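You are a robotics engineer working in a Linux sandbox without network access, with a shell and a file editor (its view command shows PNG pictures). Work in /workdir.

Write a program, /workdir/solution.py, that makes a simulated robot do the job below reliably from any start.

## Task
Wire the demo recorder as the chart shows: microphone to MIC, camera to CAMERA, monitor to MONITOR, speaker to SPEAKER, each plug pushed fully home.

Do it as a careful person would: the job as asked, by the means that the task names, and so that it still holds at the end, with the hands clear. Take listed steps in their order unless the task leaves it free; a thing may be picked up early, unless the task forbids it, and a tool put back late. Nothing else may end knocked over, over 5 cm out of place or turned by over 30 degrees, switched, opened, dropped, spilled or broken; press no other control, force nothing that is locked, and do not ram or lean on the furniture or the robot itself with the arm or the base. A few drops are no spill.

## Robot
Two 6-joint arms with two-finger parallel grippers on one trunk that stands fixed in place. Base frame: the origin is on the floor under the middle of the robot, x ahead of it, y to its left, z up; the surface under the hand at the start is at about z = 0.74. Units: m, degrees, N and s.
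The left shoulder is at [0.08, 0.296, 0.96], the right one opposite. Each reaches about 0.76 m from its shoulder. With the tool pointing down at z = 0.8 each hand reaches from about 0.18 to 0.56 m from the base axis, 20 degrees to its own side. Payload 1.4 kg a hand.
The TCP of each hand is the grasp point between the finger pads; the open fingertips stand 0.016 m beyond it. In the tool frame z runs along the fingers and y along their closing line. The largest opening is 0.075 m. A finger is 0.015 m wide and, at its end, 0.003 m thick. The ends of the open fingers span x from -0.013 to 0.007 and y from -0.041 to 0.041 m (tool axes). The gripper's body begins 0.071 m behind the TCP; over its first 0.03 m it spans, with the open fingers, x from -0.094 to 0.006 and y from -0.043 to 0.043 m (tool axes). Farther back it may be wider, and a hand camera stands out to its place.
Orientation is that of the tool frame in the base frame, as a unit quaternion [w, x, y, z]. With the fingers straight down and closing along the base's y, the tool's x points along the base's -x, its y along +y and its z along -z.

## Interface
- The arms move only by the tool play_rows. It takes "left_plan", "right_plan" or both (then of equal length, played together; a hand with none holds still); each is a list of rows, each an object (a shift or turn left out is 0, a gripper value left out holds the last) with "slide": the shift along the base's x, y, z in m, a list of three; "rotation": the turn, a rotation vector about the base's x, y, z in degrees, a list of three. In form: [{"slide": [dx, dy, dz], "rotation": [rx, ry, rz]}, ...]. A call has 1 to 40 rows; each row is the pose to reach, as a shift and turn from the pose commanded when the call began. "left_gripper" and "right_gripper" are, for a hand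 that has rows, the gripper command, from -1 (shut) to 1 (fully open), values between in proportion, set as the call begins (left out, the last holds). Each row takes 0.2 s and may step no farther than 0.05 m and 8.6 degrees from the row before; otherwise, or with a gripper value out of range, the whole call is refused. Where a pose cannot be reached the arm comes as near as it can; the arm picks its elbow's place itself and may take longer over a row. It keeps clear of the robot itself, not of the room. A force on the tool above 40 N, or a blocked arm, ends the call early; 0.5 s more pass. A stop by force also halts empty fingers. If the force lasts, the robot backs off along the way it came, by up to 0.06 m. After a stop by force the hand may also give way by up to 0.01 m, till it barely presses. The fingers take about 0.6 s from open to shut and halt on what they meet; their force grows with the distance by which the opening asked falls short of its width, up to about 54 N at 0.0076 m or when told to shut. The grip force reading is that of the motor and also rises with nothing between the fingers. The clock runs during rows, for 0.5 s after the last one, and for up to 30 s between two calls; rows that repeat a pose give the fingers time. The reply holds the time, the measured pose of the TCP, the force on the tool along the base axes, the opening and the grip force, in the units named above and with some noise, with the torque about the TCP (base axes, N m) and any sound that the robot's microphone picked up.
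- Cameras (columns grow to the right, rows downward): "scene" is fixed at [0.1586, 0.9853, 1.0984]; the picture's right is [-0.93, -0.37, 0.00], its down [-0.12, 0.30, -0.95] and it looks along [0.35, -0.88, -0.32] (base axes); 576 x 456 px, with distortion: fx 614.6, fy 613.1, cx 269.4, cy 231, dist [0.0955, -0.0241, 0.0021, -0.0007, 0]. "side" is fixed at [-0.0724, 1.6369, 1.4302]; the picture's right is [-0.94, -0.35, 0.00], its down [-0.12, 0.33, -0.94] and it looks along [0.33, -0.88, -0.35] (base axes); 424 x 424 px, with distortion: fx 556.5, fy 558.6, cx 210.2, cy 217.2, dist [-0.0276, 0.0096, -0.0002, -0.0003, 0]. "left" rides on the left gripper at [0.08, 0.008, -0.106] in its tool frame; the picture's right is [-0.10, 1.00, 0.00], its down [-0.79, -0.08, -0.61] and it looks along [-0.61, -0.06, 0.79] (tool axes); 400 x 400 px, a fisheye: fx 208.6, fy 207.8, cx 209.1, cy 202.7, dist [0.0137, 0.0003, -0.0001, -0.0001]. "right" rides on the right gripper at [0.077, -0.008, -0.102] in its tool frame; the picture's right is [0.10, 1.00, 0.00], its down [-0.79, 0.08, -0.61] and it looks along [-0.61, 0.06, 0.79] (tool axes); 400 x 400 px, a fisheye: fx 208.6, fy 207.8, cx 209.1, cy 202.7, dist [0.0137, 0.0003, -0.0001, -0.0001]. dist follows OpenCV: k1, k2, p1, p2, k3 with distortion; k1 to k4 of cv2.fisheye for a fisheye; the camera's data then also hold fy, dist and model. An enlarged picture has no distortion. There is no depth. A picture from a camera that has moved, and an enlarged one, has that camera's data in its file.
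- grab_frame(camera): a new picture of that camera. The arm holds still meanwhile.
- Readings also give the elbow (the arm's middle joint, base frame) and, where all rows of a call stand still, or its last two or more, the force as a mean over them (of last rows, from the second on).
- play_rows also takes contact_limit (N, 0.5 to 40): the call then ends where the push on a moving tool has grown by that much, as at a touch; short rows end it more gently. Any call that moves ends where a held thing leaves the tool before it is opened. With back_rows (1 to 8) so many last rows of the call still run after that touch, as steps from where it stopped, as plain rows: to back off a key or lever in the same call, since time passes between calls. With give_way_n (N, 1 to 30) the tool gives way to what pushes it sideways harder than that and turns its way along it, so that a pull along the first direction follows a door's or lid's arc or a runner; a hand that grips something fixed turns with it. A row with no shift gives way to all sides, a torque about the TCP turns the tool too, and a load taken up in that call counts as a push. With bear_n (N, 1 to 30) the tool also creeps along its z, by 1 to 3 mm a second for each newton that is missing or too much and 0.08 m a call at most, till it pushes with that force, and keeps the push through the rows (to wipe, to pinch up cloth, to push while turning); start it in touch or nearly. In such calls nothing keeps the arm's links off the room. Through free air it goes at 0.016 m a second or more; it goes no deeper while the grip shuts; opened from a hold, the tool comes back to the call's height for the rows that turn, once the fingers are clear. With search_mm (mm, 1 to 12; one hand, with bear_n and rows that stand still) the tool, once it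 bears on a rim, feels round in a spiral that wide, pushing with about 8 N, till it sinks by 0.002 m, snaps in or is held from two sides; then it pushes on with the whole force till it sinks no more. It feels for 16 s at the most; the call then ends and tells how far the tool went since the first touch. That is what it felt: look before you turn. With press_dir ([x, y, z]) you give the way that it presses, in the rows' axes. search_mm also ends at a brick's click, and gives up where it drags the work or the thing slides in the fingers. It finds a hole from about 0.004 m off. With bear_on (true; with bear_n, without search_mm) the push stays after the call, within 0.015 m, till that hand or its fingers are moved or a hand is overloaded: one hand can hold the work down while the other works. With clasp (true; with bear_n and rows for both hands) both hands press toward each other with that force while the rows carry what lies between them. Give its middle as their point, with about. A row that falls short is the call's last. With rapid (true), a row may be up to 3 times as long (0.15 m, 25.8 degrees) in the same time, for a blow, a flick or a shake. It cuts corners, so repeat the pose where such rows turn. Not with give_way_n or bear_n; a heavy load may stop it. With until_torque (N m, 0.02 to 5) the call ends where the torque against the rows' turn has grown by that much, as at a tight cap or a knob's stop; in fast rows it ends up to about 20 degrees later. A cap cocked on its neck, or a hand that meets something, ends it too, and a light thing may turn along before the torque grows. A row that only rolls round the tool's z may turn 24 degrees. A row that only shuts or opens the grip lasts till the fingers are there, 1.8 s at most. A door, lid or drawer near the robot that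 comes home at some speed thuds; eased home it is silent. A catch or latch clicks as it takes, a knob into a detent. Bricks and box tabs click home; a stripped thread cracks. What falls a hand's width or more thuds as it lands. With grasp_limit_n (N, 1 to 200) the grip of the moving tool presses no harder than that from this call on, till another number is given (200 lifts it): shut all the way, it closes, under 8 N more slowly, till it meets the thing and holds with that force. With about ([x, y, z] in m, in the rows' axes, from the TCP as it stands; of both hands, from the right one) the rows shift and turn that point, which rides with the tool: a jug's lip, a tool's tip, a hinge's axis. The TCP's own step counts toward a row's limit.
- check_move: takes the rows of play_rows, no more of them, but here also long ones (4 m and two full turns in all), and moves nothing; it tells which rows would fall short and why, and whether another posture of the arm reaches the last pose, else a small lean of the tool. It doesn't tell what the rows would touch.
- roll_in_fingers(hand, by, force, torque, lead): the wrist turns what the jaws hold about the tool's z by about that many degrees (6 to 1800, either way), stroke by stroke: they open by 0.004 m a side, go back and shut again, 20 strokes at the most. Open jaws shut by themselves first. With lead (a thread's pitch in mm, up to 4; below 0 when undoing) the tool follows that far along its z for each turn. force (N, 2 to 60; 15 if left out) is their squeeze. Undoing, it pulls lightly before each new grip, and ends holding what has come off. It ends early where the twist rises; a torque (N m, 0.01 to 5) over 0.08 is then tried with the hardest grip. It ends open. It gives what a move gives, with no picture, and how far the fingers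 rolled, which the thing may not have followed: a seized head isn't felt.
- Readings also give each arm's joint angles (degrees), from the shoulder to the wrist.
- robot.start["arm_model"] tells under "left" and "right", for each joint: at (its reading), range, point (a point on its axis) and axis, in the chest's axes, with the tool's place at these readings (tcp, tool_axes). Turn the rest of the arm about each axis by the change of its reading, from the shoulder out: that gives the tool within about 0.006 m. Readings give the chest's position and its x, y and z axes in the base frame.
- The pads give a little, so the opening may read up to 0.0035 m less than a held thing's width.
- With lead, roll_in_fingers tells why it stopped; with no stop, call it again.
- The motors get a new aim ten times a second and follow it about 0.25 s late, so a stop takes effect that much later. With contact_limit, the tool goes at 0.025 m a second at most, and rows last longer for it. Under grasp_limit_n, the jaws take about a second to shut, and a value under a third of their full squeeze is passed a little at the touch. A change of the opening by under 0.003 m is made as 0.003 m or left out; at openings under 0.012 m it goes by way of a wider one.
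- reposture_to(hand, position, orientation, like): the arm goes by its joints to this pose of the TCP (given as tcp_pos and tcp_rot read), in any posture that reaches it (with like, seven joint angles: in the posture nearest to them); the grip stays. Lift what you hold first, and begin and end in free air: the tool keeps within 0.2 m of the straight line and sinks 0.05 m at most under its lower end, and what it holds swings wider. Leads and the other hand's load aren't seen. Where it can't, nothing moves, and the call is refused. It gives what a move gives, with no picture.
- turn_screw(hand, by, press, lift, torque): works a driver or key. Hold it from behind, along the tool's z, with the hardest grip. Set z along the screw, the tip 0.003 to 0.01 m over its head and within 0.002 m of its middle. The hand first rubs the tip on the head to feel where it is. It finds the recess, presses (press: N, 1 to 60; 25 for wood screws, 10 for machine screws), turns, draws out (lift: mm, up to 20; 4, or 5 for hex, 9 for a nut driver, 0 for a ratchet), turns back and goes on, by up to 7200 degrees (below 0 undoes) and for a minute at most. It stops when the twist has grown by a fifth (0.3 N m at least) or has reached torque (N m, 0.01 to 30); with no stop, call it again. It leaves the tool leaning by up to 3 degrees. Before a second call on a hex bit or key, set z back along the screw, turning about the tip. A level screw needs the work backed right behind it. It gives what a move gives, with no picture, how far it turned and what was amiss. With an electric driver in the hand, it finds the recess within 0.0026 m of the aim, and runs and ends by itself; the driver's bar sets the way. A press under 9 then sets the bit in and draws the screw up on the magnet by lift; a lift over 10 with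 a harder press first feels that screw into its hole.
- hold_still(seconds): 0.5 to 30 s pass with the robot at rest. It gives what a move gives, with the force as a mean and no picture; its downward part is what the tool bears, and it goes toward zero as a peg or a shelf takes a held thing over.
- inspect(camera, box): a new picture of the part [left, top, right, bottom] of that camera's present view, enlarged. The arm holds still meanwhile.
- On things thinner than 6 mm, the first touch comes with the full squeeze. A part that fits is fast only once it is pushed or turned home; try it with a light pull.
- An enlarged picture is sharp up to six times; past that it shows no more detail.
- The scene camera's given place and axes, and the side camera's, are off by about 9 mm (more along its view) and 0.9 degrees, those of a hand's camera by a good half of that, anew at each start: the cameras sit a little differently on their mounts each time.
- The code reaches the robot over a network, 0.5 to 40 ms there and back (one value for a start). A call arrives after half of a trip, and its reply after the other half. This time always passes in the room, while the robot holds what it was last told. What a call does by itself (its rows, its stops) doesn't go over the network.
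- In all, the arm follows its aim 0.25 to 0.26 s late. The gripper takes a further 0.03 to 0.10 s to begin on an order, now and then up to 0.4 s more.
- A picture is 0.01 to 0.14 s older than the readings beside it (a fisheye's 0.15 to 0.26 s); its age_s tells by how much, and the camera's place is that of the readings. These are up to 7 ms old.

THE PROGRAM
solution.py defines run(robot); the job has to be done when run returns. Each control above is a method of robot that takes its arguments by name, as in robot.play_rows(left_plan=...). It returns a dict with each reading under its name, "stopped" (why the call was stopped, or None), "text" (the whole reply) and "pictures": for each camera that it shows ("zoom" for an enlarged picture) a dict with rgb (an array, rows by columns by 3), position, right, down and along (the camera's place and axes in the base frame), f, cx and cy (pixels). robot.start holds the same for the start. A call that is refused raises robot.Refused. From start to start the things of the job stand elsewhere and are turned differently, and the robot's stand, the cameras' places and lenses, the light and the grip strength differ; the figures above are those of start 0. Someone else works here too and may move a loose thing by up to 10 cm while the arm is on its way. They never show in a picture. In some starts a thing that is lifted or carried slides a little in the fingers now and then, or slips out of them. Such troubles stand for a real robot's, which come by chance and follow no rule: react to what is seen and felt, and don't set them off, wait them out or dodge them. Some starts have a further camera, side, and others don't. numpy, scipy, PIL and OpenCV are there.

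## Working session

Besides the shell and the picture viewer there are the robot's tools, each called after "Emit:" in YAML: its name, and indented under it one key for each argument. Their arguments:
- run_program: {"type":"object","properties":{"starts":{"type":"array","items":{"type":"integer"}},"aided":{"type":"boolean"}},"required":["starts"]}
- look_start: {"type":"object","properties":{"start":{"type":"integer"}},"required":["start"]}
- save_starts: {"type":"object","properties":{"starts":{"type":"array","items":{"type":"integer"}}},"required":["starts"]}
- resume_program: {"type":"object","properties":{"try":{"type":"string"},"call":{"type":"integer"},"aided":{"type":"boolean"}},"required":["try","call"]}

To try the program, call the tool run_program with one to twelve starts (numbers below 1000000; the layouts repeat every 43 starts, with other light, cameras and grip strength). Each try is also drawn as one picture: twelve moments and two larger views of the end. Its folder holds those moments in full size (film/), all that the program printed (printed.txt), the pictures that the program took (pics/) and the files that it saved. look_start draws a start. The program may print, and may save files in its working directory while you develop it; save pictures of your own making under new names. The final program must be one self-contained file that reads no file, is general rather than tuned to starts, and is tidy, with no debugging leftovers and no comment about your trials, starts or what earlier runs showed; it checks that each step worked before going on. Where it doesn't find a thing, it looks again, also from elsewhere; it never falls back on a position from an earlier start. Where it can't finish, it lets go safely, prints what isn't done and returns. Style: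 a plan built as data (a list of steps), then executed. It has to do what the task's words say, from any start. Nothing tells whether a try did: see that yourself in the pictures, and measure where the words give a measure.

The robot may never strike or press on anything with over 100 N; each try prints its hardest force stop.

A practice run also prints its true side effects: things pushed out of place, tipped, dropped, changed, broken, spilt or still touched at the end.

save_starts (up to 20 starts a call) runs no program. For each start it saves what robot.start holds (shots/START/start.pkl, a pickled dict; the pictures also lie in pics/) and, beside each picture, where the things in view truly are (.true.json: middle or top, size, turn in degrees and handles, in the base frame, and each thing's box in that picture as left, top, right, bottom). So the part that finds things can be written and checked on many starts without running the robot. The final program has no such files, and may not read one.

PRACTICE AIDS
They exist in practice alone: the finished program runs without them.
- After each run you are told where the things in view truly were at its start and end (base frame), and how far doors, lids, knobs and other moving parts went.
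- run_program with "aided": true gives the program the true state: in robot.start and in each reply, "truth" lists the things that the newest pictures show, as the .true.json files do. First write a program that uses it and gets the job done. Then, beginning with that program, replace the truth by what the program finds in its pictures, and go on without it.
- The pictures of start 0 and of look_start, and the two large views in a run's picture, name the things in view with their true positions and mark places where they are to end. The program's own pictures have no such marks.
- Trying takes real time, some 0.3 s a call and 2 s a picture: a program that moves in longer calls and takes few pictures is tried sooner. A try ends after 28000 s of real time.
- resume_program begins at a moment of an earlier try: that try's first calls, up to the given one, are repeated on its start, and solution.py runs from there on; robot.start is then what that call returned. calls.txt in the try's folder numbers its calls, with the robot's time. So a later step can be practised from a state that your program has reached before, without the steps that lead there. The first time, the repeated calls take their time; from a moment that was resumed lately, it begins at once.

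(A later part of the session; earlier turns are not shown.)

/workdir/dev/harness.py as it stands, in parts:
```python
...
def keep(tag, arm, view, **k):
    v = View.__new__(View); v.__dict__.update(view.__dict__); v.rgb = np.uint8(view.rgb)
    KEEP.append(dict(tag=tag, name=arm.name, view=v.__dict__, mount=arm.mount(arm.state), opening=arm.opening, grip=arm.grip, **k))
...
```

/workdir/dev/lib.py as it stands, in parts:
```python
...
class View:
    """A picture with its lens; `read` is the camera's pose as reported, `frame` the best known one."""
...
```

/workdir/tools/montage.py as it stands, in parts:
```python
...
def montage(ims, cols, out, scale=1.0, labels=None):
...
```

```bash
cd /workdir && ls -R src dev tools | head -60 && cat src/a_geometry.py
```

```text
dev:
base.py
e1.py
err1.py
err2.py
err3.py
harness.py
lib.py
map1.py
map2.py
map3.py
map4.py
map5.py
map6.py
panel.py
t_row.py

src:
a_geometry.py
b_panels.py
c_arm.py

tools:
build.sh
montage.py
truth.py
"""Wires the demo recorder: four leads, eight plugs, each pushed home by the nearer arm.

All planning is done in the row frame: its origin lies on the bench under the middle of the recorder's
panel, x points into the devices, y to the left and z up. Lengths are in metres, headings in degrees.
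Each arm learns where it truly is in that frame from the lettering on the panels.
"""
import functools
from collections import namedtuple

import cv2
import numpy as np
from PIL import Image, ImageDraw, ImageFont
from scipy.spatial.transform import Rotation

BENCH_HEIGHT = 0.74
SOCKET_HEIGHT = 0.037
ROW_ENDS = (-0.298, 0.293)
BENCH = ((-0.2, 0.5), (-0.6, 0.6))
DEG = np.pi / 180


class Trouble(Exception):
    """A step did not work out."""


# ---------------------------------------------------------------- geometry

def pose(position=(0, 0, 0), turn=(0, 0, 0)):
    """Rigid transform from a position and a rotation vector or matrix."""
    result = np.eye(4)
    turn = np.asarray(turn, float)
    result[:3, :3] = turn if turn.ndim == 2 else cv2.Rodrigues(turn)[0]
    result[:3, 3] = position
    return result


def inverse(frame):
    return pose(-frame[:3, 3] @ frame[:3, :3], frame[:3, :3].T)


def apply(frame, points):
    return np.asarray(points) @ frame[:3, :3].T + frame[:3, 3]


def gap(goal, now):
    """Shift and rotation vector that lead from one pose to another, in their common axes."""
    return np.r_[goal[:3, 3] - now[:3, 3], Rotation.from_matrix(goal[:3, :3] @ now[:3, :3].T).as_rotvec()]


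def blend(start, end, share):
    step = gap(end, start) * share
    return pose(start[:3, 3] + step[:3], pose(turn=step[3:])[:3, :3] @ start[:3, :3])


def level(x, y, z, heading):
    return pose((x, y, z), (0, 0, heading * DEG))


def heading_of(frame):
    return np.arctan2(frame[1, 0], frame[0, 0]) / DEG


def wrap(degrees):
    return (degrees + 180) % 360 - 180


def unit(vectors):
    return vectors / np.linalg.norm(vectors, axis=-1, keepdims=True)


def corners(xs, ys, zs):
    return np.array([(x, y, z) for x in xs for y in ys for z in zs], float)


def fit(residual, prior, covariance, start=None, outlier=3.0, rounds=8):
    """Robust Gauss-Newton fit of whitened residuals under a Gaussian prior: estimate and its covariance."""
    root = np.linalg.cholesky(covariance)
    now = np.zeros(len(prior)) if start is None else np.linalg.solve(root, start - prior)
    for turn in range(rounds):
        error = residual(prior + root @ now)
        slope = np.array([residual(prior + root @ now + 1e-3 * column) - error for column in root.T]).T / 1e-3
        weight = 1 / (1 + (error / max(outlier, 2.5 * np.median(np.abs(error)))) ** 2)
        normal = slope.T @ (weight[:, None] * slope) + np.eye(len(prior))
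        step = np.linalg.solve(normal, slope.T @ (weight * error) + now)
        now -= step
        if step @ normal @ step < 0.02:
            break
    return prior + root @ now, root @ np.linalg.inv(normal) @ root.T


class View:
    """A picture with its lens; `read` is the camera's pose as reported, `frame` the best known one."""

    def __init__(self, picture):
        self.rgb = np.asarray(picture["rgb"], np.float32)
        left, _, right = np.linalg.svd(np.array([picture["right"], picture["down"], picture["along"]], float).T)
        self.read = self.frame = pose(picture["position"], left @ right)
        self.focal = np.array([picture["f"], picture.get("fy", picture["f"])])
        self.centre = np.array([picture["cx"], picture["cy"]])
        self.size = np.array(self.rgb.shape[1::-1])
        self.model = picture.get("model")
        self.dist = picture.get("dist")

    def local(self, points):
        return (np.asarray(points) - self.frame[:3, 3]) @ self.frame[:3, :3]

    def pixels(self, local):
        k = self.dist
        if self.model == "fisheye":
            radius = np.hypot(local[..., 0], local[..., 1]) + 1e-12
            angle = np.arctan2(radius, local[..., 2])
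            bent = angle * np.polyval([k[3], k[2], k[1], k[0], 1], np.minimum(angle, 1.6) ** 2)
            flat = local[..., :2] * (bent / radius)[..., None]
        else:
            flat = local[..., :2] / np.maximum(local[..., 2:], 1e-4)
            if self.model:
                flat = flat * np.polyval([k[4], k[1], k[0], 1], np.minimum((flat ** 2).sum(-1), 1))[..., None]
        return flat * self.focal + self.centre

    def project(self, points):
        return self.pixels(self.local(points))

    def sees(self, points, margin=3):
        pixels = self.project(points)
        inside = ((pixels > margin) & (pixels < self.size - 1 - margin)).all(-1)
        if self.model == "fisheye":
            inside &= np.linalg.norm(pixels - self.size / 2, axis=-1) < 0.52 * self.size[0]
        return inside

    def sample(self, points, image=None):
        pixels = np.float32(self.project(points))
        return cv2.remap(self.rgb if image is None else image, pixels[..., 0], pixels[..., 1], cv2.INTER_LINEAR)

    def cover(self, solids):
        """Mask of the pixels that these convex solids (arrays of corner points) cover."""
        mask = np.zeros(self.rgb.shape[:2], np.uint8)
        for solid in solids:
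            local = self.local(solid)
            if self.model != "fisheye":
                local = local[local[:, 2] > 0.005]
            if len(local) > 2:
                outline = cv2.convexHull(np.int32(np.clip(self.pixels(local), -3000, 3000) * 8))
                cv2.fillConvexPoly(mask, outline, 1, shift=3)
        return mask > 0


class Chain:
    """Kinematics of one arm as its motors see it; joint angles in radians."""

    def __init__(self, model, chest):
        self.used = [k for k, axis in enumerate(model["axis"]) if np.any(axis)]
        self.rest = np.array(model["at"])[self.used] * DEG
        self.limits = np.array(model["range"])[self.used] * DEG
        self.points = apply(chest, model["point"])[self.used]
        self.axes = unit(np.array(model["axis"])[self.used]) @ chest[:3, :3].T
        left, _, right = np.linalg.svd(np.array(model["tool_axes"]).T)
        self.tool = chest @ pose(model["tcp"], left @ right)

    def forward(self, joints):
        """Pose of the tool, and a point on each joint's axis with its direction."""
        frame, points, axes = np.eye(4), [], []
        for point, axis, angle in zip(self.points, self.axes, joints - self.rest):
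            points.append(frame[:3, :3] @ point + frame[:3, 3])
            axes.append(frame[:3, :3] @ axis)
            turn = cv2.Rodrigues(axis * angle)[0]
            frame = frame @ pose(point - turn @ point, turn)
        return frame @ self.tool, np.array(points), np.array(axes)

    def solve(self, goal, joints):
        """Joint angles nearest to the goal, and by how much (m) they miss it."""
        for _ in range(40):
            tool, points, axes = self.forward(joints)
            error = gap(goal, tool) * [1, 1, 1, 0.2, 0.2, 0.2]
            if np.linalg.norm(error) < 2e-5:
                break
            slope = np.vstack([np.cross(axes, tool[:3, 3] - points).T, 0.2 * axes.T])
            step = np.linalg.solve(slope.T @ slope + (2e-5 + error @ error) * np.eye(6), slope.T @ error)
            moved = np.clip(joints + step / max(1, np.abs(step).max() / 0.4), *self.limits.T)
            if np.abs(moved - joints).max() < 2e-5:
                break
            joints = moved
        return joints, np.linalg.norm(error)

    def load(self, joints):
        """Rough torque of gravity on each joint."""
        tool, points, axes = self.forward(joints)
        masses = ((1, points[1:3].mean(0), 1.2), (2, points[2:4].mean(0), 1.0), (3, points[4], 0.4),
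                  (4, points[5], 0.35), (5, apply(tool, (-0.035, 0, -0.1)), 0.7))
        torque = np.zeros(6)
        for last, place, mass in masses:
            torque[:last + 1] += 9.81 * mass * np.cross(place - points, axes)[:last + 1, 2]
        return torque
```

```bash
cd /workdir && cat src/b_panels.py
```

```text
# ---------------------------------------------------------------- the devices and their panels

# Letter metrics in thousandths of an em: advance, left and right edge of the ink.
GLYPHS = dict(A=(722, 25, 699), C=(722, 41, 692), D=(722, 67, 680), E=(667, 67, 628), H=(722, 67, 655),
              I=(278, 67, 211), K=(722, 67, 714), M=(833, 67, 766), N=(722, 67, 655), O=(778, 41, 736),
              P=(667, 67, 633), R=(722, 67, 703), S=(667, 29, 627), T=(611, 11, 599), U=(722, 60, 661))
# Lettering, in mm: text, y and z of its middle, em size.
WORDS = (("OUT", 255, 55, 11.8), ("MICROPHONE", 254.9, 11, 8.7), ("OUT", 166, 55, 11.8), ("CAMERA", 166, 11, 12.3),
         ("MIC", 84, 55, 11.7), ("CAMERA", 28.1, 55, 10.65), ("MONITOR", -27.9, 55, 9.93),
         ("SPEAKER", -83.8, 55, 9.66), ("RECORDER", 0.15, 11, 10.48), ("IN", -165.7, 55, 12),
         ("MONITOR", -165.7, 11, 12.24), ("IN", -259.6, 55, 12), ("SPEAKER", -259.5, 11, 12.27))
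# Sockets, in mm: y of the middle, width and height (equal for a round one).
SOCKETS = {"microphone": (255, 7.4, 7.4), "camera": (166, 15.2, 5.6), "MIC": (84, 7.4, 7.4),
           "CAMERA": (28, 15.2, 5.6), "MONITOR": (-28, 15.2, 5.6), "SPEAKER": (-84, 4.5, 4.5),
           "monitor": (-166, 15.2, 5.6), "speaker": (-260, 4.5, 4.5)}
INK_STEP, INK_LEFT, INK_TOP = 0.0002, 0.32, 0.07

Sighting = namedtuple("Sighting", "point ray spread")


def draw_panels():
    """The ink on the panels as one picture, and the landmarks in it (y, z, width, height)."""
    font, marks = ImageFont.load_default(200), []
    ink = np.zeros((700, 6400), np.float32)
    for text, y, z, em in WORDS:
        y = begin = y + sum(GLYPHS[letter][0] for letter in text) * em / 2000
        top, bottom = round(700 - 10 * z - 3.45 * em), round(700 - 10 * z + 3.45 * em)
        for letter in text:
            glyph = Image.new("L", (300, 300))
            ImageDraw.Draw(glyph).text((30, 10), letter, 255, font, stroke_width=6)
            advance, first, last = np.array(GLYPHS[letter]) * em / 1000
            left, right = round(3200 - 10 * (y - first)), round(3200 - 10 * (y - last))
            ink[top:bottom, left:right] = cv2.resize(np.float32(glyph.crop(glyph.getbbox())) / 255,
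                                                     (right - left, bottom - top), interpolation=cv2.INTER_AREA)
            y -= advance
        cuts = np.linspace(begin + 1.2, y - 1.2, max(1, round((begin - y) / 22)) + 1)
        marks += [((a + b) / 2, z, a - b, 0.69 * em + 3.4) for a, b in zip(cuts, cuts[1:])]
    up, across = np.ogrid[69.95:0:-0.1, 319.95:-320:-0.1]
    up = up - SOCKET_HEIGHT * 1000
    for y, width, height in SOCKETS.values():
        ink[np.hypot(across - y, up) < width / 2 if width == height
            else (abs(across - y) < width / 2) & (abs(up) < height / 2)] = 1
        marks.append((y, SOCKET_HEIGHT * 1000, width + 8, height + 8))
    return cv2.resize(ink, None, fx=0.5, fy=0.5, interpolation=cv2.INTER_AREA), np.array(marks) / 1000


INK, MARKS = draw_panels()


@functools.lru_cache(None)
def mark_picture(index, step, blur_y, blur_z):
    y, z, width, height = MARKS[index]
    column, row = (INK_LEFT - y) / INK_STEP - 0.5, (INK_TOP - z) / INK_STEP - 0.5
    first = int(column) - 150
    soft = cv2.GaussianBlur(INK[:, first:first + 300], (0, 0), sigmaX=blur_y, sigmaY=blur_z)
    wide, high = int(width / 2 / step), int(height / 2 / step)
    rows, columns = np.mgrid[-high:high + 1, -wide:wide + 1] * step / INK_STEP
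    return -cv2.remap(soft, np.float32(columns + column - first), np.float32(rows + row), cv2.INTER_LINEAR)


def match_marks(view, radius, hidden):
    """For each landmark in view: its place, the pixel's size there, and a map of how well it fits nearby."""
    grey = view.rgb.mean(2)
    for index, (y, z, _, _) in enumerate(MARKS):
        point = np.array([0, y, z])
        if view.frame[0, 3] > -0.02 or not view.sees(point, 6):
            continue
        pixels = view.project(point + [[0, 0, 0], [0, 0.001, 0], [0, 0, 0.001]])
        grain = 0.001 / np.linalg.norm(pixels[1:] - pixels[0], axis=1)
        if grain.max() > 0.0035 or hidden[int(pixels[0, 1]), int(pixels[0, 0])]:
            continue
        step = INK_STEP if grain.min() < 0.0004 and radius < 0.005 else 0.0005
        wanted = mark_picture(index, step, *np.maximum(1, np.round(0.8 * grain / INK_STEP)))
        high, wide = np.array(wanted.shape) // 2 + int(radius / step)
        down, right = np.mgrid[-high:high + 1, -wide:wide + 1] * step
        seen = view.sample(point - np.dstack([0 * down, right, down]), grey)
        yield point, grain.min(), step, cv2.matchTemplate(seen, wanted, cv2.TM_CCOEFF_NORMED)


def best_shift(scores, step):
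    """Height and place (as a shift on the panel) of a score map's peak; no height if it lies on the rim."""
    row, column = np.unravel_index(scores.argmax(), scores.shape)
    middle = len(scores) // 2
    if max(abs(row - middle), abs(column - middle)) == middle:
        return 0, np.zeros(3)
    fine = [(a - c) / (2 * (a - 2 * b + c) - 1e-9)
            for a, b, c in (scores[row, column - 1:column + 2], scores[row - 1:row + 2, column])]
    return scores[row, column], -step * np.array([0, column - middle + fine[0], row - middle + fine[1]])


def sight_marks(view, radius, hidden):
    found = []
    for point, grain, step, scores in match_marks(view, radius, hidden):
        score, shift = best_shift(scores, step)
        if score > 0.74:
            local = view.local(point + shift)
            found.append(Sighting(point, unit(local), np.hypot(0.00012, 0.17 * grain) / np.linalg.norm(local)))
    return found


def common_shift(view, radius, hidden):
    """The shift on the panel that most landmarks agree on, with the strength of that agreement."""
    votes = np.zeros((2 * int(radius / 0.0005) + 1,) * 2, np.float32)
    for point, _, step, scores in match_marks(view, radius, hidden):
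        aside = abs(point[1] - view.frame[1, 3])
        slack = 2 * int((0.001 + 0.05 * aside) / step) + 1
        votes += cv2.dilate(np.clip(scores - 0.45, 0, 1) ** 2, np.ones((slack, slack))) / (1 + (aside / 0.15) ** 2)
    return best_shift(cv2.GaussianBlur(votes, (0, 0), 1.5), 0.0005)


def sighting_errors(camera, sightings):
    points, rays, spreads = (np.array(part) for part in zip(*sightings))
    return (unit(apply(inverse(camera), points)) - rays) / spreads[:, None]


def guess_rows(views):
    """Likely poses of the row frame in the base frame, best first, from the recorder's blue top and red key."""
    step, half = 0.005, 36
    x, y = np.mgrid[-0.15:0.85:step, -0.8:0.8:step]
    plane = np.dstack([x, y, np.full_like(x, BENCH_HEIGHT + 0.066)])
    layers = []
    for view in views:
        red, green, blue = np.log(cv2.GaussianBlur(view.rgb, (0, 0), 0.8) + 12).transpose(2, 0, 1)
        shown = view.sees(plane)
        layers.append([shown * view.sample(plane, np.float32(np.clip(tint, 0, 1)))
                       for tint in ((blue - red - 0.15) / 0.25, (red - np.maximum(green, blue) - 0.45) / 0.3)])
    offsets = np.dstack(np.mgrid[-half:half + 1, -half:half + 1] * step)
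    guesses = []
    for heading in range(-75, 76, 3):
        ahead, aside = (offsets @ level(0, 0, 0, heading)[:2, :2] - (0.055, 0)).transpose(2, 0, 1)
        top = (abs(ahead) < 0.055) & (abs(aside) < 0.115)
        rim = (abs(ahead) < 0.085) & (abs(aside) < 0.15) & ~top
        key = np.uint8((abs(ahead) < 0.015) & (abs(aside + 0.06) < 0.015))
        shape = np.float32(top / top.sum() - rim / rim.sum())
        score = sum(cv2.dilate(np.float32(np.maximum(0, cv2.filter2D(np.float32(blue), -1, shape))
                                          * (1 + cv2.dilate(np.float32(red), key).clip(0))), np.ones((3, 3)))
                    for blue, red in layers)
        score = cv2.GaussianBlur(score, (0, 0), 1.5)
        facing = x * np.cos(heading * DEG) + y * np.sin(heading * DEG)
        score *= (facing > 0.3) & (np.hypot(x, y) < 0.62)
        best = np.unravel_index(score.argmax(), score.shape)
        guesses.append((score[best], x[best], y[best], heading))
    rows = []
    for score, *place, heading in sorted(guesses, reverse=True):
        row = level(*place, BENCH_HEIGHT, heading)
        if score > 0.15 and all(np.linalg.norm(gap(row, other) * [1, 1, 1, 0, 0, 0.2]) > 0.04 for other in rows):
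            rows.append(row)
    return rows[:4]
```

```bash
cd /workdir && cat src/c_arm.py && cat dev/harness.py dev/e1.py
```

```text
# ---------------------------------------------------------------- an arm, its camera and its calibration

FULL_OPENING = 0.075
TILT = 28
# The grip frame sits where the fingertips hold a plug, x along the plug; the tool leans forward over it.
TOOL_IN_GRIP = pose(turn=(0, -TILT * DEG, 0)) @ pose(turn=np.diag([-1.0, 1, -1])) @ pose((0.0, 0, -0.0115))
GRIP_IN_TOOL = inverse(TOOL_IN_GRIP)
FINGERTIP = np.array([0.005, 0.0015, 0.016])

# Calibration: stand (shift, turn), joint offsets, joint sag, camera mount (shift, turn), play (shift, turn).
STAND, OFFSETS, SAG, MOUNT, PLAY = (slice(k, k + 6) for k in range(0, 30, 6))
CALIBRATION_MEAN = np.r_[np.zeros(12), np.array([0, 0.04, 0.04, 0.6, 0.3, 0]) * DEG, np.zeros(12)]
CALIBRATION_SPREAD = np.r_[0.03, 0.03, 0.008, np.array([1.0, 1.2, 4]) * DEG,
                           np.array([0.1, 1.5, 1.5, 2.5, 2.5, 2.5]) * DEG,
                           np.array([0.01, 0.08, 0.08, 0.4, 0.7, 0.01]) * DEG,
                           0.005, 0.005, 0.01, np.full(3, 0.55 * DEG),
                           np.full(3, 0.0008), np.full(3, 0.25 * DEG)]


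def grip_pose(x, y, z, heading, pitch=0):
    """A pose of the grip frame; a positive pitch lifts its nose."""
    return level(x, y, z, heading) @ pose(turn=(0, -pitch * DEG, 0))


def hand_solids(opening, margin):
    """Convex solids, in the tool frame, that enclose the fingers and the gripper's body."""
    inner = opening / 2 - margin
    sections = ((0.016 + margin, -0.008, 0.006, 0.004), (-0.02, -0.034, 0.007, 0.014),
                (-0.055, -0.06, 0.008, 0.036), (-0.075, -0.075, 0.008, 0.036))
    rings = [corners((front - margin, back + margin), (inner, inner + thickness + 2 * margin), (z,))
             for z, front, back, thickness in sections]
    fingers = [np.vstack(pair) * (1, side, 1) for side in (1, -1) for pair in zip(rings, rings[1:])]
    slices = np.linspace(-0.06, 0.06, 5)
    return fingers + [corners((-0.094, 0.012 + margin), ys, (-0.2, -0.062 + margin)) for ys in zip(slices, slices[1:])]


def find_fingertip(view, tool, opening, side):
    """Pixel of one fingertip in an enlarged picture that shows it against the bench, or None."""
    tip = apply(tool, (FINGERTIP + (0, opening / 2, 0)) * (1, side, 1))
    outward = unit(view.project(tip + 0.01 * tool[:3, 2]) - view.project(tip))
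    image = cv2.GaussianBlur(view.rgb, (0, 0), 1.2)
    reach = np.dstack(np.meshgrid(*map(np.arange, view.size))) @ outward
    shade = image[..., 0] / np.median(image[reach < np.percentile(reach, 97), 0][-1:].tolist()
                                      + image[reach > np.percentile(reach, 70), 0].tolist())
    dark = cv2.morphologyEx(np.uint8(shade < 0.62), cv2.MORPH_OPEN, np.ones((3, 3)))
    count, labels = cv2.connectedComponents(dark)
    sizes = np.bincount(labels[reach < np.percentile(reach, 25)], minlength=count)[1:]
    if not sizes.size or not 0.03 < (labels == 1 + sizes.argmax()).mean() < 0.6:
        return None
    finger = labels == 1 + sizes.argmax()
    millimetre = view.focal[0] * 0.001 / view.local(tip)[2]
    end = reach[finger].max()
    nose = np.argwhere(finger & (reach > end - 1.5 * millimetre))[:, ::-1]
    if nose.min() < 3 or nose.max() > view.size[0] - 4 or np.ptp(nose[:, 0]) > 7 * millimetre:
        return None
    middle = nose.mean(0)
    return middle + outward * (end - middle @ outward)


class Arm:
    """One arm: where it truly is in the row frame, how to get it somewhere, and what its camera sees."""

    def __init__(self, robot, readings, name):
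        self.robot, self.readings, self.name = robot, readings, name
        self.side = 1 if name == "left" else -1
        self.chain = Chain(readings["arm_model"][name],
                           pose(readings["chest position"], np.array(readings["chest axes"]).T))
        self.row = np.eye(4)
        self.state, self.covariance = CALIBRATION_MEAN.copy(), np.diag(CALIBRATION_SPREAD ** 2)
        self.camera = inverse(self.tool_read) @ View(readings["pictures"][name]).read
        self.friction = np.array([0.4, 0.8, 0.9, 0.7, 0.7, 0.6]) * DEG
        self.lead = np.zeros(6)

    # -- readings

    def reading(self, what):
        return np.array(self.readings[f"{self.name}_{what}"], float)

    @property
    def opening(self):
        return float(self.reading("width"))

    @property
    def tool_read(self):
        return pose(self.reading("tcp_pos"), Rotation.from_quat(np.roll(self.reading("tcp_rot"), -1)).as_matrix())

    @property
    def joints(self):
        return self.chain.solve(self.tool_read, self.reading("joint angles")[self.chain.used] * DEG)[0]

    @property
    def grip(self):
        """True pose of the grip frame."""
        return self.model(self.joints)(self.state) @ GRIP_IN_TOOL

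    # -- calibration

    def model(self, joints):
        """The true pose of the tool at these joint readings, as a function of the calibration."""
        load, shoulder = self.chain.load(joints), pose(self.chain.points[0])
        before, after = inverse(self.row) @ shoulder, inverse(shoulder)

        def tool(state):
            bent = self.chain.forward(joints + state[OFFSETS] + state[SAG] * load)[0]
            return before @ pose(*state[STAND].reshape(2, 3)) @ after @ bent @ pose(*state[PLAY].reshape(2, 3))
        return tool

    def mount(self, state):
        """Pose of the camera in the tool frame."""
        return self.camera @ pose(*state[MOUNT].reshape(2, 3))

    def camera_model(self, view):
        joints = self.chain.solve(view.read @ inverse(self.camera), self.joints)[0]
        tool = self.model(joints)
        return lambda state: tool(state) @ self.mount(state)

    def forget_play(self, before):
        """After a move the play in the joints has settled anew, the more so the longer the move was."""
        step = gap(self.tool_read, before)
        keep = np.ones(len(self.state))
        keep[PLAY] = 0.93 * np.exp(-np.linalg.norm(step[:3]) / 0.15 - np.linalg.norm(step[3:]) / 0.7)
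        self.state = self.state * keep
        self.covariance = self.covariance * np.outer(keep, keep) + np.diag((1 - keep ** 2) * CALIBRATION_SPREAD ** 2)

    def register(self, views, search=0.005, least=4):
        """Refines the calibration on the lettering in pictures taken from one place; True if enough was seen."""
        camera, state = self.camera_model(views[0]), self.state.copy()
        for view in views:
            view.frame = camera(state)
        hidden = [self.hidden(view, 0.0) for view in views]
        if search > 0.008:
            state[:3] -= self.row[:3, :3] @ common_shift(views[0], search, hidden[0])[1]
        for radius in (0.007, 0.007, 0.004) if search > 0.008 else (search,):
            for view in views:
                view.frame = camera(state)
            found = [one for view, mask in zip(views, hidden) for one in sight_marks(view, radius, mask)]
            if len(found) < least:
                break
            state, covariance = fit(lambda trial: sighting_errors(camera(trial), found).ravel(),
                                    self.state, self.covariance, state)
        agreed = (np.linalg.norm(sighting_errors(camera(state), found), axis=1) < 3).sum() if found else 0
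        good = agreed >= max(least, 0.6 * len(found))
        if good:
            self.state, self.covariance = state, covariance
        for view in views:
            view.frame = camera(self.state)
        return good

    def calibrate_fingertips(self):
        """Refines the camera's mount on the two open fingertips; True if both were seen where they can be."""
        found = []
        for side in (1, -1):
            tip = (FINGERTIP + (0, self.opening / 2, 0)) * (1, side, 1)
            view = self.zoom(apply(self.grip @ TOOL_IN_GRIP, tip), 0.024)
            pixel = find_fingertip(view, view.frame @ inverse(self.mount(self.state)), self.opening, side)
            if pixel is None:
                return False
            found.append(Sighting(tip, unit(np.r_[(pixel - view.centre) / view.focal, 1]), 0.002))
        state, covariance = fit(lambda trial: sighting_errors(self.mount(trial), found).ravel(),
                                self.state, self.covariance, outlier=100)
        change = (state - self.state)[MOUNT]
        if change @ np.linalg.solve(self.covariance[MOUNT, MOUNT], change) > 30:
            return False
        self.state, self.covariance = state, covariance
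        return True

    # -- pictures

    def placed(self, picture):
        view = View(picture)
        view.frame = self.camera_model(view)(self.state)
        return view

    def look(self):
        return self.placed(self.robot.grab_frame(camera=self.name)["pictures"][self.name])

    def zoom(self, point, radius):
        """An enlarged picture of a ball about a point."""
        lens = View(self.readings["pictures"][self.name])
        lens.frame = self.grip @ TOOL_IN_GRIP @ self.mount(self.state)
        half = np.clip(lens.focal[0] * radius / np.linalg.norm(lens.local(point)), 24, 120)
        x, y = np.clip(lens.project(point), half + 1, lens.size - half - 1)
        box = [int(round(edge)) for edge in (x - half, y - half, x + half, y + half)]
        return self.placed(self.robot.inspect(camera=self.name, box=box)["pictures"]["zoom"])

    def hidden(self, view, margin):
        """Mask of the pixels that the hand itself covers in its own picture."""
        tool = view.frame @ inverse(self.mount(self.state))
        return view.cover(apply(tool, solid) for solid in hand_solids(self.opening, margin))

    # -- motion

    def joints_for(self, grip, near=None):
        """Joint readings at which the grip truly has this pose, and by how much (m) they miss it."""
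        joints = self.joints if near is None else near
        for _ in range(2):
            error = inverse(self.model(joints)(self.state) @ inverse(self.chain.forward(joints)[0]))
            joints, miss = self.chain.solve(error @ grip @ TOOL_IN_GRIP, joints)
        return joints, miss

    def command(self, call, **arguments):
        before = self.tool_read
        reply = call(**arguments)
        self.readings.update({key: value for key, value in reply.items() if key != "pictures"})
        self.forget_play(before)
        return reply

    def play(self, rows, opening=None, **options):
        if opening is not None:
            options[f"{self.name}_gripper"] = float(np.clip(2 * opening / FULL_OPENING - 1, -1, 1))
        plan = [{"slide": row[:3].tolist(), "rotation": (row[3:] / DEG).tolist()} for row in rows]
        return self.command(self.robot.play_rows, **{f"{self.name}_plan": plan}, **options)

    def drive(self, path, rest=2, **options):
        """Follows a list of joint readings, leading each joint by its friction; why it was stopped, or None."""
        anchor = self.joints
        aim, lead, rows = anchor + self.lead, self.lead, []
        aims = [self.chain.forward(aim)[0]]
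        for joints in path:
            moving = np.abs(joints - anchor) > 0.08 * DEG
            lead = np.where(moving, np.sign(joints - anchor) * self.friction, lead)
            anchor = np.where(moving, joints, anchor)
            aim = anchor + lead
            goal = self.chain.forward(aim)[0]
            step = gap(goal, aims[-1])
            parts = int(max(np.linalg.norm(step[:3]) / 0.045, np.linalg.norm(step[3:]) / (8 * DEG))) + 1
            aims += [blend(aims[-1], goal, (part + 1) / parts) for part in range(parts)]
        aims += aims[-1:] * rest
        while len(aims) > 1:
            count = next((k for k in range(2, len(aims)) if k > 40
                          or np.linalg.norm(gap(aims[k], aims[0])[3:]) > 150 * DEG), len(aims))
            stopped = self.play([gap(goal, aims[0]) for goal in aims[1:count]], **options)["stopped"]
            if stopped:
                self.lead = np.zeros(6)
                return stopped
            aims = aims[count - 1:]
        left = aim - self.joints
        turned = (np.sign(lead) != np.sign(self.lead)) & (np.abs(self.lead) > 0.9 * self.friction)
        self.friction = np.where(turned, np.clip(0.75 * self.friction + 0.25 * left * np.sign(lead),
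                                                 0.2 * DEG, 1.6 * DEG), self.friction)
        self.lead = np.clip(left, -self.friction, self.friction)
        self.lead = np.where(left * np.sign(lead) > 0.4 * self.friction, np.sign(lead) * self.friction, self.lead)
        return None

    def route(self, goals, stride=0.024):
        """Joint readings along straight lines through these grip poses, eased at the end."""
        grips, joints, path = [self.grip], self.joints, []
        for goal in goals:
            step = gap(goal, grips[-1])
            parts = int(max(np.linalg.norm(step[:3]), np.linalg.norm(step[3:]) * 0.27) / stride) + 1
            grips += [blend(grips[-1], goal, (part + 1) / parts) for part in range(parts)]
        if np.linalg.norm(gap(grips[-1], grips[-2])) > 0.008:
            grips[-1:] = [blend(grips[-2], grips[-1], share) for share in (0.6, 0.9, 1)]
        for grip in grips[1:]:
            joints = self.joints_for(grip, joints)[0]
            path.append(joints)
        return path

    def go(self, *goals, stride=0.024, **options):
        return self.drive(self.route(goals, stride), **options)

    def settle(self, goal, tolerance, tries=4):
        """Nudges the joints until the grip is within the tolerance of its goal; what is left of the error."""
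        for attempt in range(tries + 1):
            step = gap(goal, self.grip)
            error = max(np.linalg.norm(step[:3]), 0.05 * np.linalg.norm(step[3:]))
            if error < tolerance or attempt == tries:
                return error
            self.drive([self.joints_for(goal)[0]], rest=1)

    def set_opening(self, opening, **options):
        return self.play([np.zeros(6)] * 4, opening, **options)


import pickle, time, os
np.set_printoptions(suppress=True, linewidth=170, precision=2)
class Recorder:
    """records every call for offline replay"""
    def __init__(self, robot):
        self._r = robot; self.start = robot.start; self.Refused = robot.Refused; self.log = []
    def __getattr__(self, name):
        f = getattr(self._r, name)
        def call(**k):
            r = f(**k); self.log.append((name, k, r)); return r
        return call
    def save(self):
        pickle.dump((self.start, self.log), open('log.pkl', 'wb'))
KEEP = []
def keep(tag, arm, view, **k):
    v = View.__new__(View); v.__dict__.update(view.__dict__); v.rgb = np.uint8(view.rgb)
    KEEP.append(dict(tag=tag, name=arm.name, view=v.__dict__, mount=arm.mount(arm.state), opening=arm.opening, grip=arm.grip, **k))
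def show(T): return '(%.1f %.1f %.1f | %.1f %.1f %.1f)' % (*T[:3, 3] * 1000, *Rotation.from_matrix(T[:3, :3]).as_euler('ZYX', degrees=True))
def run(robot):
    robot = Recorder(robot)
    try: experiment(robot)
    finally:
        pickle.dump(KEEP, open('keep.pkl', 'wb'))
def experiment(robot):
    readings=dict(robot.start); arms=[Arm(robot,readings,n) for n in('left','right')]
    row=guess_rows([View(p) for k,p in readings['pictures'].items() if k!='side'])[0]; print(show(row))
    for a in arms:
        a.row=row; s=a.side
        a.go(grip_pose(-0.12,s*0.15,0.17,0,10))
        v=a.look(); print(a.register([v],0.06,8),a.state[:6]*100); keep('survey',a,v)
        a.go(grip_pose(-0.15,s*0.2,0.06,0,-28))
        for side in (1,-1):
            tip=(FINGERTIP+(0,a.opening/2,0))*(1,side,1); keep('tip',a,a.zoom(apply(a.grip@TOOL_IN_GRIP,tip),0.024),side=side)
        print('tips',a.calibrate_fingertips(),a.state[MOUNT]*[1000,1000,1000,57,57,57]); keep('wide',a,a.look())
        for g in (grip_pose(-0.08,s*0.05,0.12,0,5),grip_pose(-0.08,s*0.26,0.12,0,5),grip_pose(-0.12,s*0.3,0.06,-s*50),grip_pose(-0.12,s*0.1,0.06,s*50),grip_pose(-0.12,s*0.15,0.06,0)):
            a.go(g); e=gap(g,a.grip); t=a.settle(g,0.001); b=a.grip; v=a.look(); t0=time.time(); ok=a.register([v],0.03); print(ok,'go err',e*[1e3,1e3,1e3,57,57,57],'settled %.1f'%(t*1000),'corr',gap(a.grip,b)*[1e3,1e3,1e3,57,57,57],'%.2fs'%(time.time()-t0)); keep('cal',a,v)
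        print(a.friction/DEG, a.state[OFFSETS]/DEG, a.state[MOUNT]*[1000,1000,1000,57,57,57])
        T=[t for t in robot.start['truth'] if 'plug' in t['name'] and t['centre'][0]<0.5 and t['centre'][1]*s>0]
        for t in T:
            p=apply(inverse(a.row@pose(-a.state[:3])),t['centre'])
            a.go(grip_pose(p[0],p[1],0.1,0,-28)); keep('over',a,a.look()); 
            a.go(grip_pose(p[0]+0.05,p[1],0.05,0,-28)); keep('plug',a,a.zoom(p,0.05),truth=t)
            a.go(grip_pose(p[0],p[1],0.1,0,-28))
        a.go(grip_pose(-0.12,s*0.3,0.14,0))
    L,R=arms
    L.go(grip_pose(-0.12,0.1,0.07,0)); L.set_opening(0.0)
    R.go(grip_pose(-0.12,-0.1,0.13,90,15)); keep('other',R,R.look()); keep('other',R,R.zoom(L.grip[:3,3],0.03),L=L.grip); keep('other',R,R.zoom(L.grip[:3,3]+[0,0,0.04],0.08),L=L.grip)
    keep('shut',L,L.look())
```

```bash
cd /workdir && cat tools/montage.py tools/truth.py tools/build.sh && cat > dev/k.py <<'EOF'
import sys, pickle; sys.path[:0]=['/workdir/dev','/workdir/tools']
import numpy as np, cv2
from lib import *
from montage import montage
np.set_printoptions(suppress=True, linewidth=170, precision=2)
def load(run):
    K=pickle.load(open(f'/workdir/runs/{run}/keep.pkl','rb'))
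    for k in K:
        v=View.__new__(View); v.__dict__.update(k['view']); v.rgb=np.float32(v.rgb); k['v']=v
    return K
def bgr(v): return np.ascontiguousarray(np.uint8(np.clip(v.rgb if hasattr(v,'rgb') else v,0,255))[...,::-1])
EOF
tools/build.sh && python3 - <<'EOF'
import sys; sys.path.insert(0,'/workdir/dev')
from k import *
K=load('010_start0')
for i,k in enumerate(K): print(i,k['tag'],k['name'],k['v'].rgb.shape)
montage([bgr(k['v']) for k in K if k['tag']=='plug'],2,'/workdir/out/m1.png',1.0)
montage([bgr(k['v']) for k in K if k['tag'] in('other','shut')],2,'/workdir/out/m2.png',1.0)
EOF
```

```text
import sys, cv2, numpy as np
def montage(ims, cols, out, scale=1.0, labels=None):
    ims=[cv2.imread(i) if isinstance(i,str) else i for i in ims]
    h=max(i.shape[0] for i in ims); w=max(i.shape[1] for i in ims)
    rows=(len(ims)+cols-1)//cols
    M=np.zeros((rows*h,cols*w,3),np.uint8)
    for k,i in enumerate(ims):
        if i.ndim==2: i=np.dstack([i]*3)
        r,c=divmod(k,cols); M[r*h:r*h+i.shape[0],c*w:c*w+i.shape[1]]=i
        if labels: cv2.putText(M,str(labels[k]),(c*w+4,r*h+16),0,0.55,(0,255,255),2)
    if scale!=1: M=cv2.resize(M,None,fx=scale,fy=scale,interpolation=cv2.INTER_AREA if scale<1 else cv2.INTER_CUBIC)
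    cv2.imwrite(out,M)
if __name__=='__main__':
    out=sys.argv[1]; cols=int(sys.argv[2]); sc=float(sys.argv[3])
    montage(sys.argv[4:],cols,out,sc,[s.split('/')[-1][:-4] for s in sys.argv[4:]])
import json,glob
def truth(s):
    T={}
    for f in glob.glob(f'/workdir/shots/{s}/pics/*.true.json'):
        for t in json.load(open(f))['things']:
            T[(t['name'],tuple(t['centre']))]=t
    return list(T.values())
if __name__=='__main__':
  import pickle
  for s in range(40):
    T=truth(s)
    d=pickle.load(open(f'shots/{s}/start.pkl','rb'))
    o=[]
    for n in ['red microphone plug','grey video plug','black video plug','green speaker plug','wiring chart']:
        o.append(n[:3]+' '+' '.join('(%.2f %.2f %.3f %4d)'%(*t['centre'],t['yaw']) for t in sorted(T,key=lambda t:t['centre'][0]) if t['name']==n))
    print(s,' '.join(o), set(t['name'] for t in T if 'plug' not in t['name'] and 'lead' not in t['name'] and 'chart' not in t['name']) or '')
#!/bin/bash
# build.sh [extra files]: concatenate src parts (+ extras) into solution.py and dev/lib.py
cd /workdir; cat src/[a-y]_*.py > dev/lib.py; cat dev/lib.py "$@" > solution.py; python3 -c "import ast;ast.parse(open('solution.py').read())"
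0 survey left (400, 400, 3)
1 tip left (400, 400, 3)
2 tip left (400, 400, 3)
3 wide left (400, 400, 3)
4 cal left (400, 400, 3)
5 cal left (400, 400, 3)
6 cal left (400, 400, 3)
7 cal left (400, 400, 3)
8 cal left (400, 400, 3)
9 over left (400, 400, 3)
10 plug left (400, 400, 3)
11 over left (400, 400, 3)
12 plug left (400, 400, 3)
13 survey right (400, 400, 3)
14 tip right (400, 400, 3)
15 tip right (400, 400, 3)
16 wide right (400, 400, 3)
17 cal right (400, 400, 3)
18 cal right (400, 400, 3)
19 cal right (400, 400, 3)
20 cal right (400, 400, 3)
21 cal right (400, 400, 3)
22 over right (400, 400, 3)
23 plug right (400, 400, 3)
24 over right (400, 400, 3)
25 plug right (400, 400, 3)
26 other right (400, 400, 3)
27 other right (400, 400, 3)
28 other right (400, 400, 3)
29 shut left (400, 400, 3)
```

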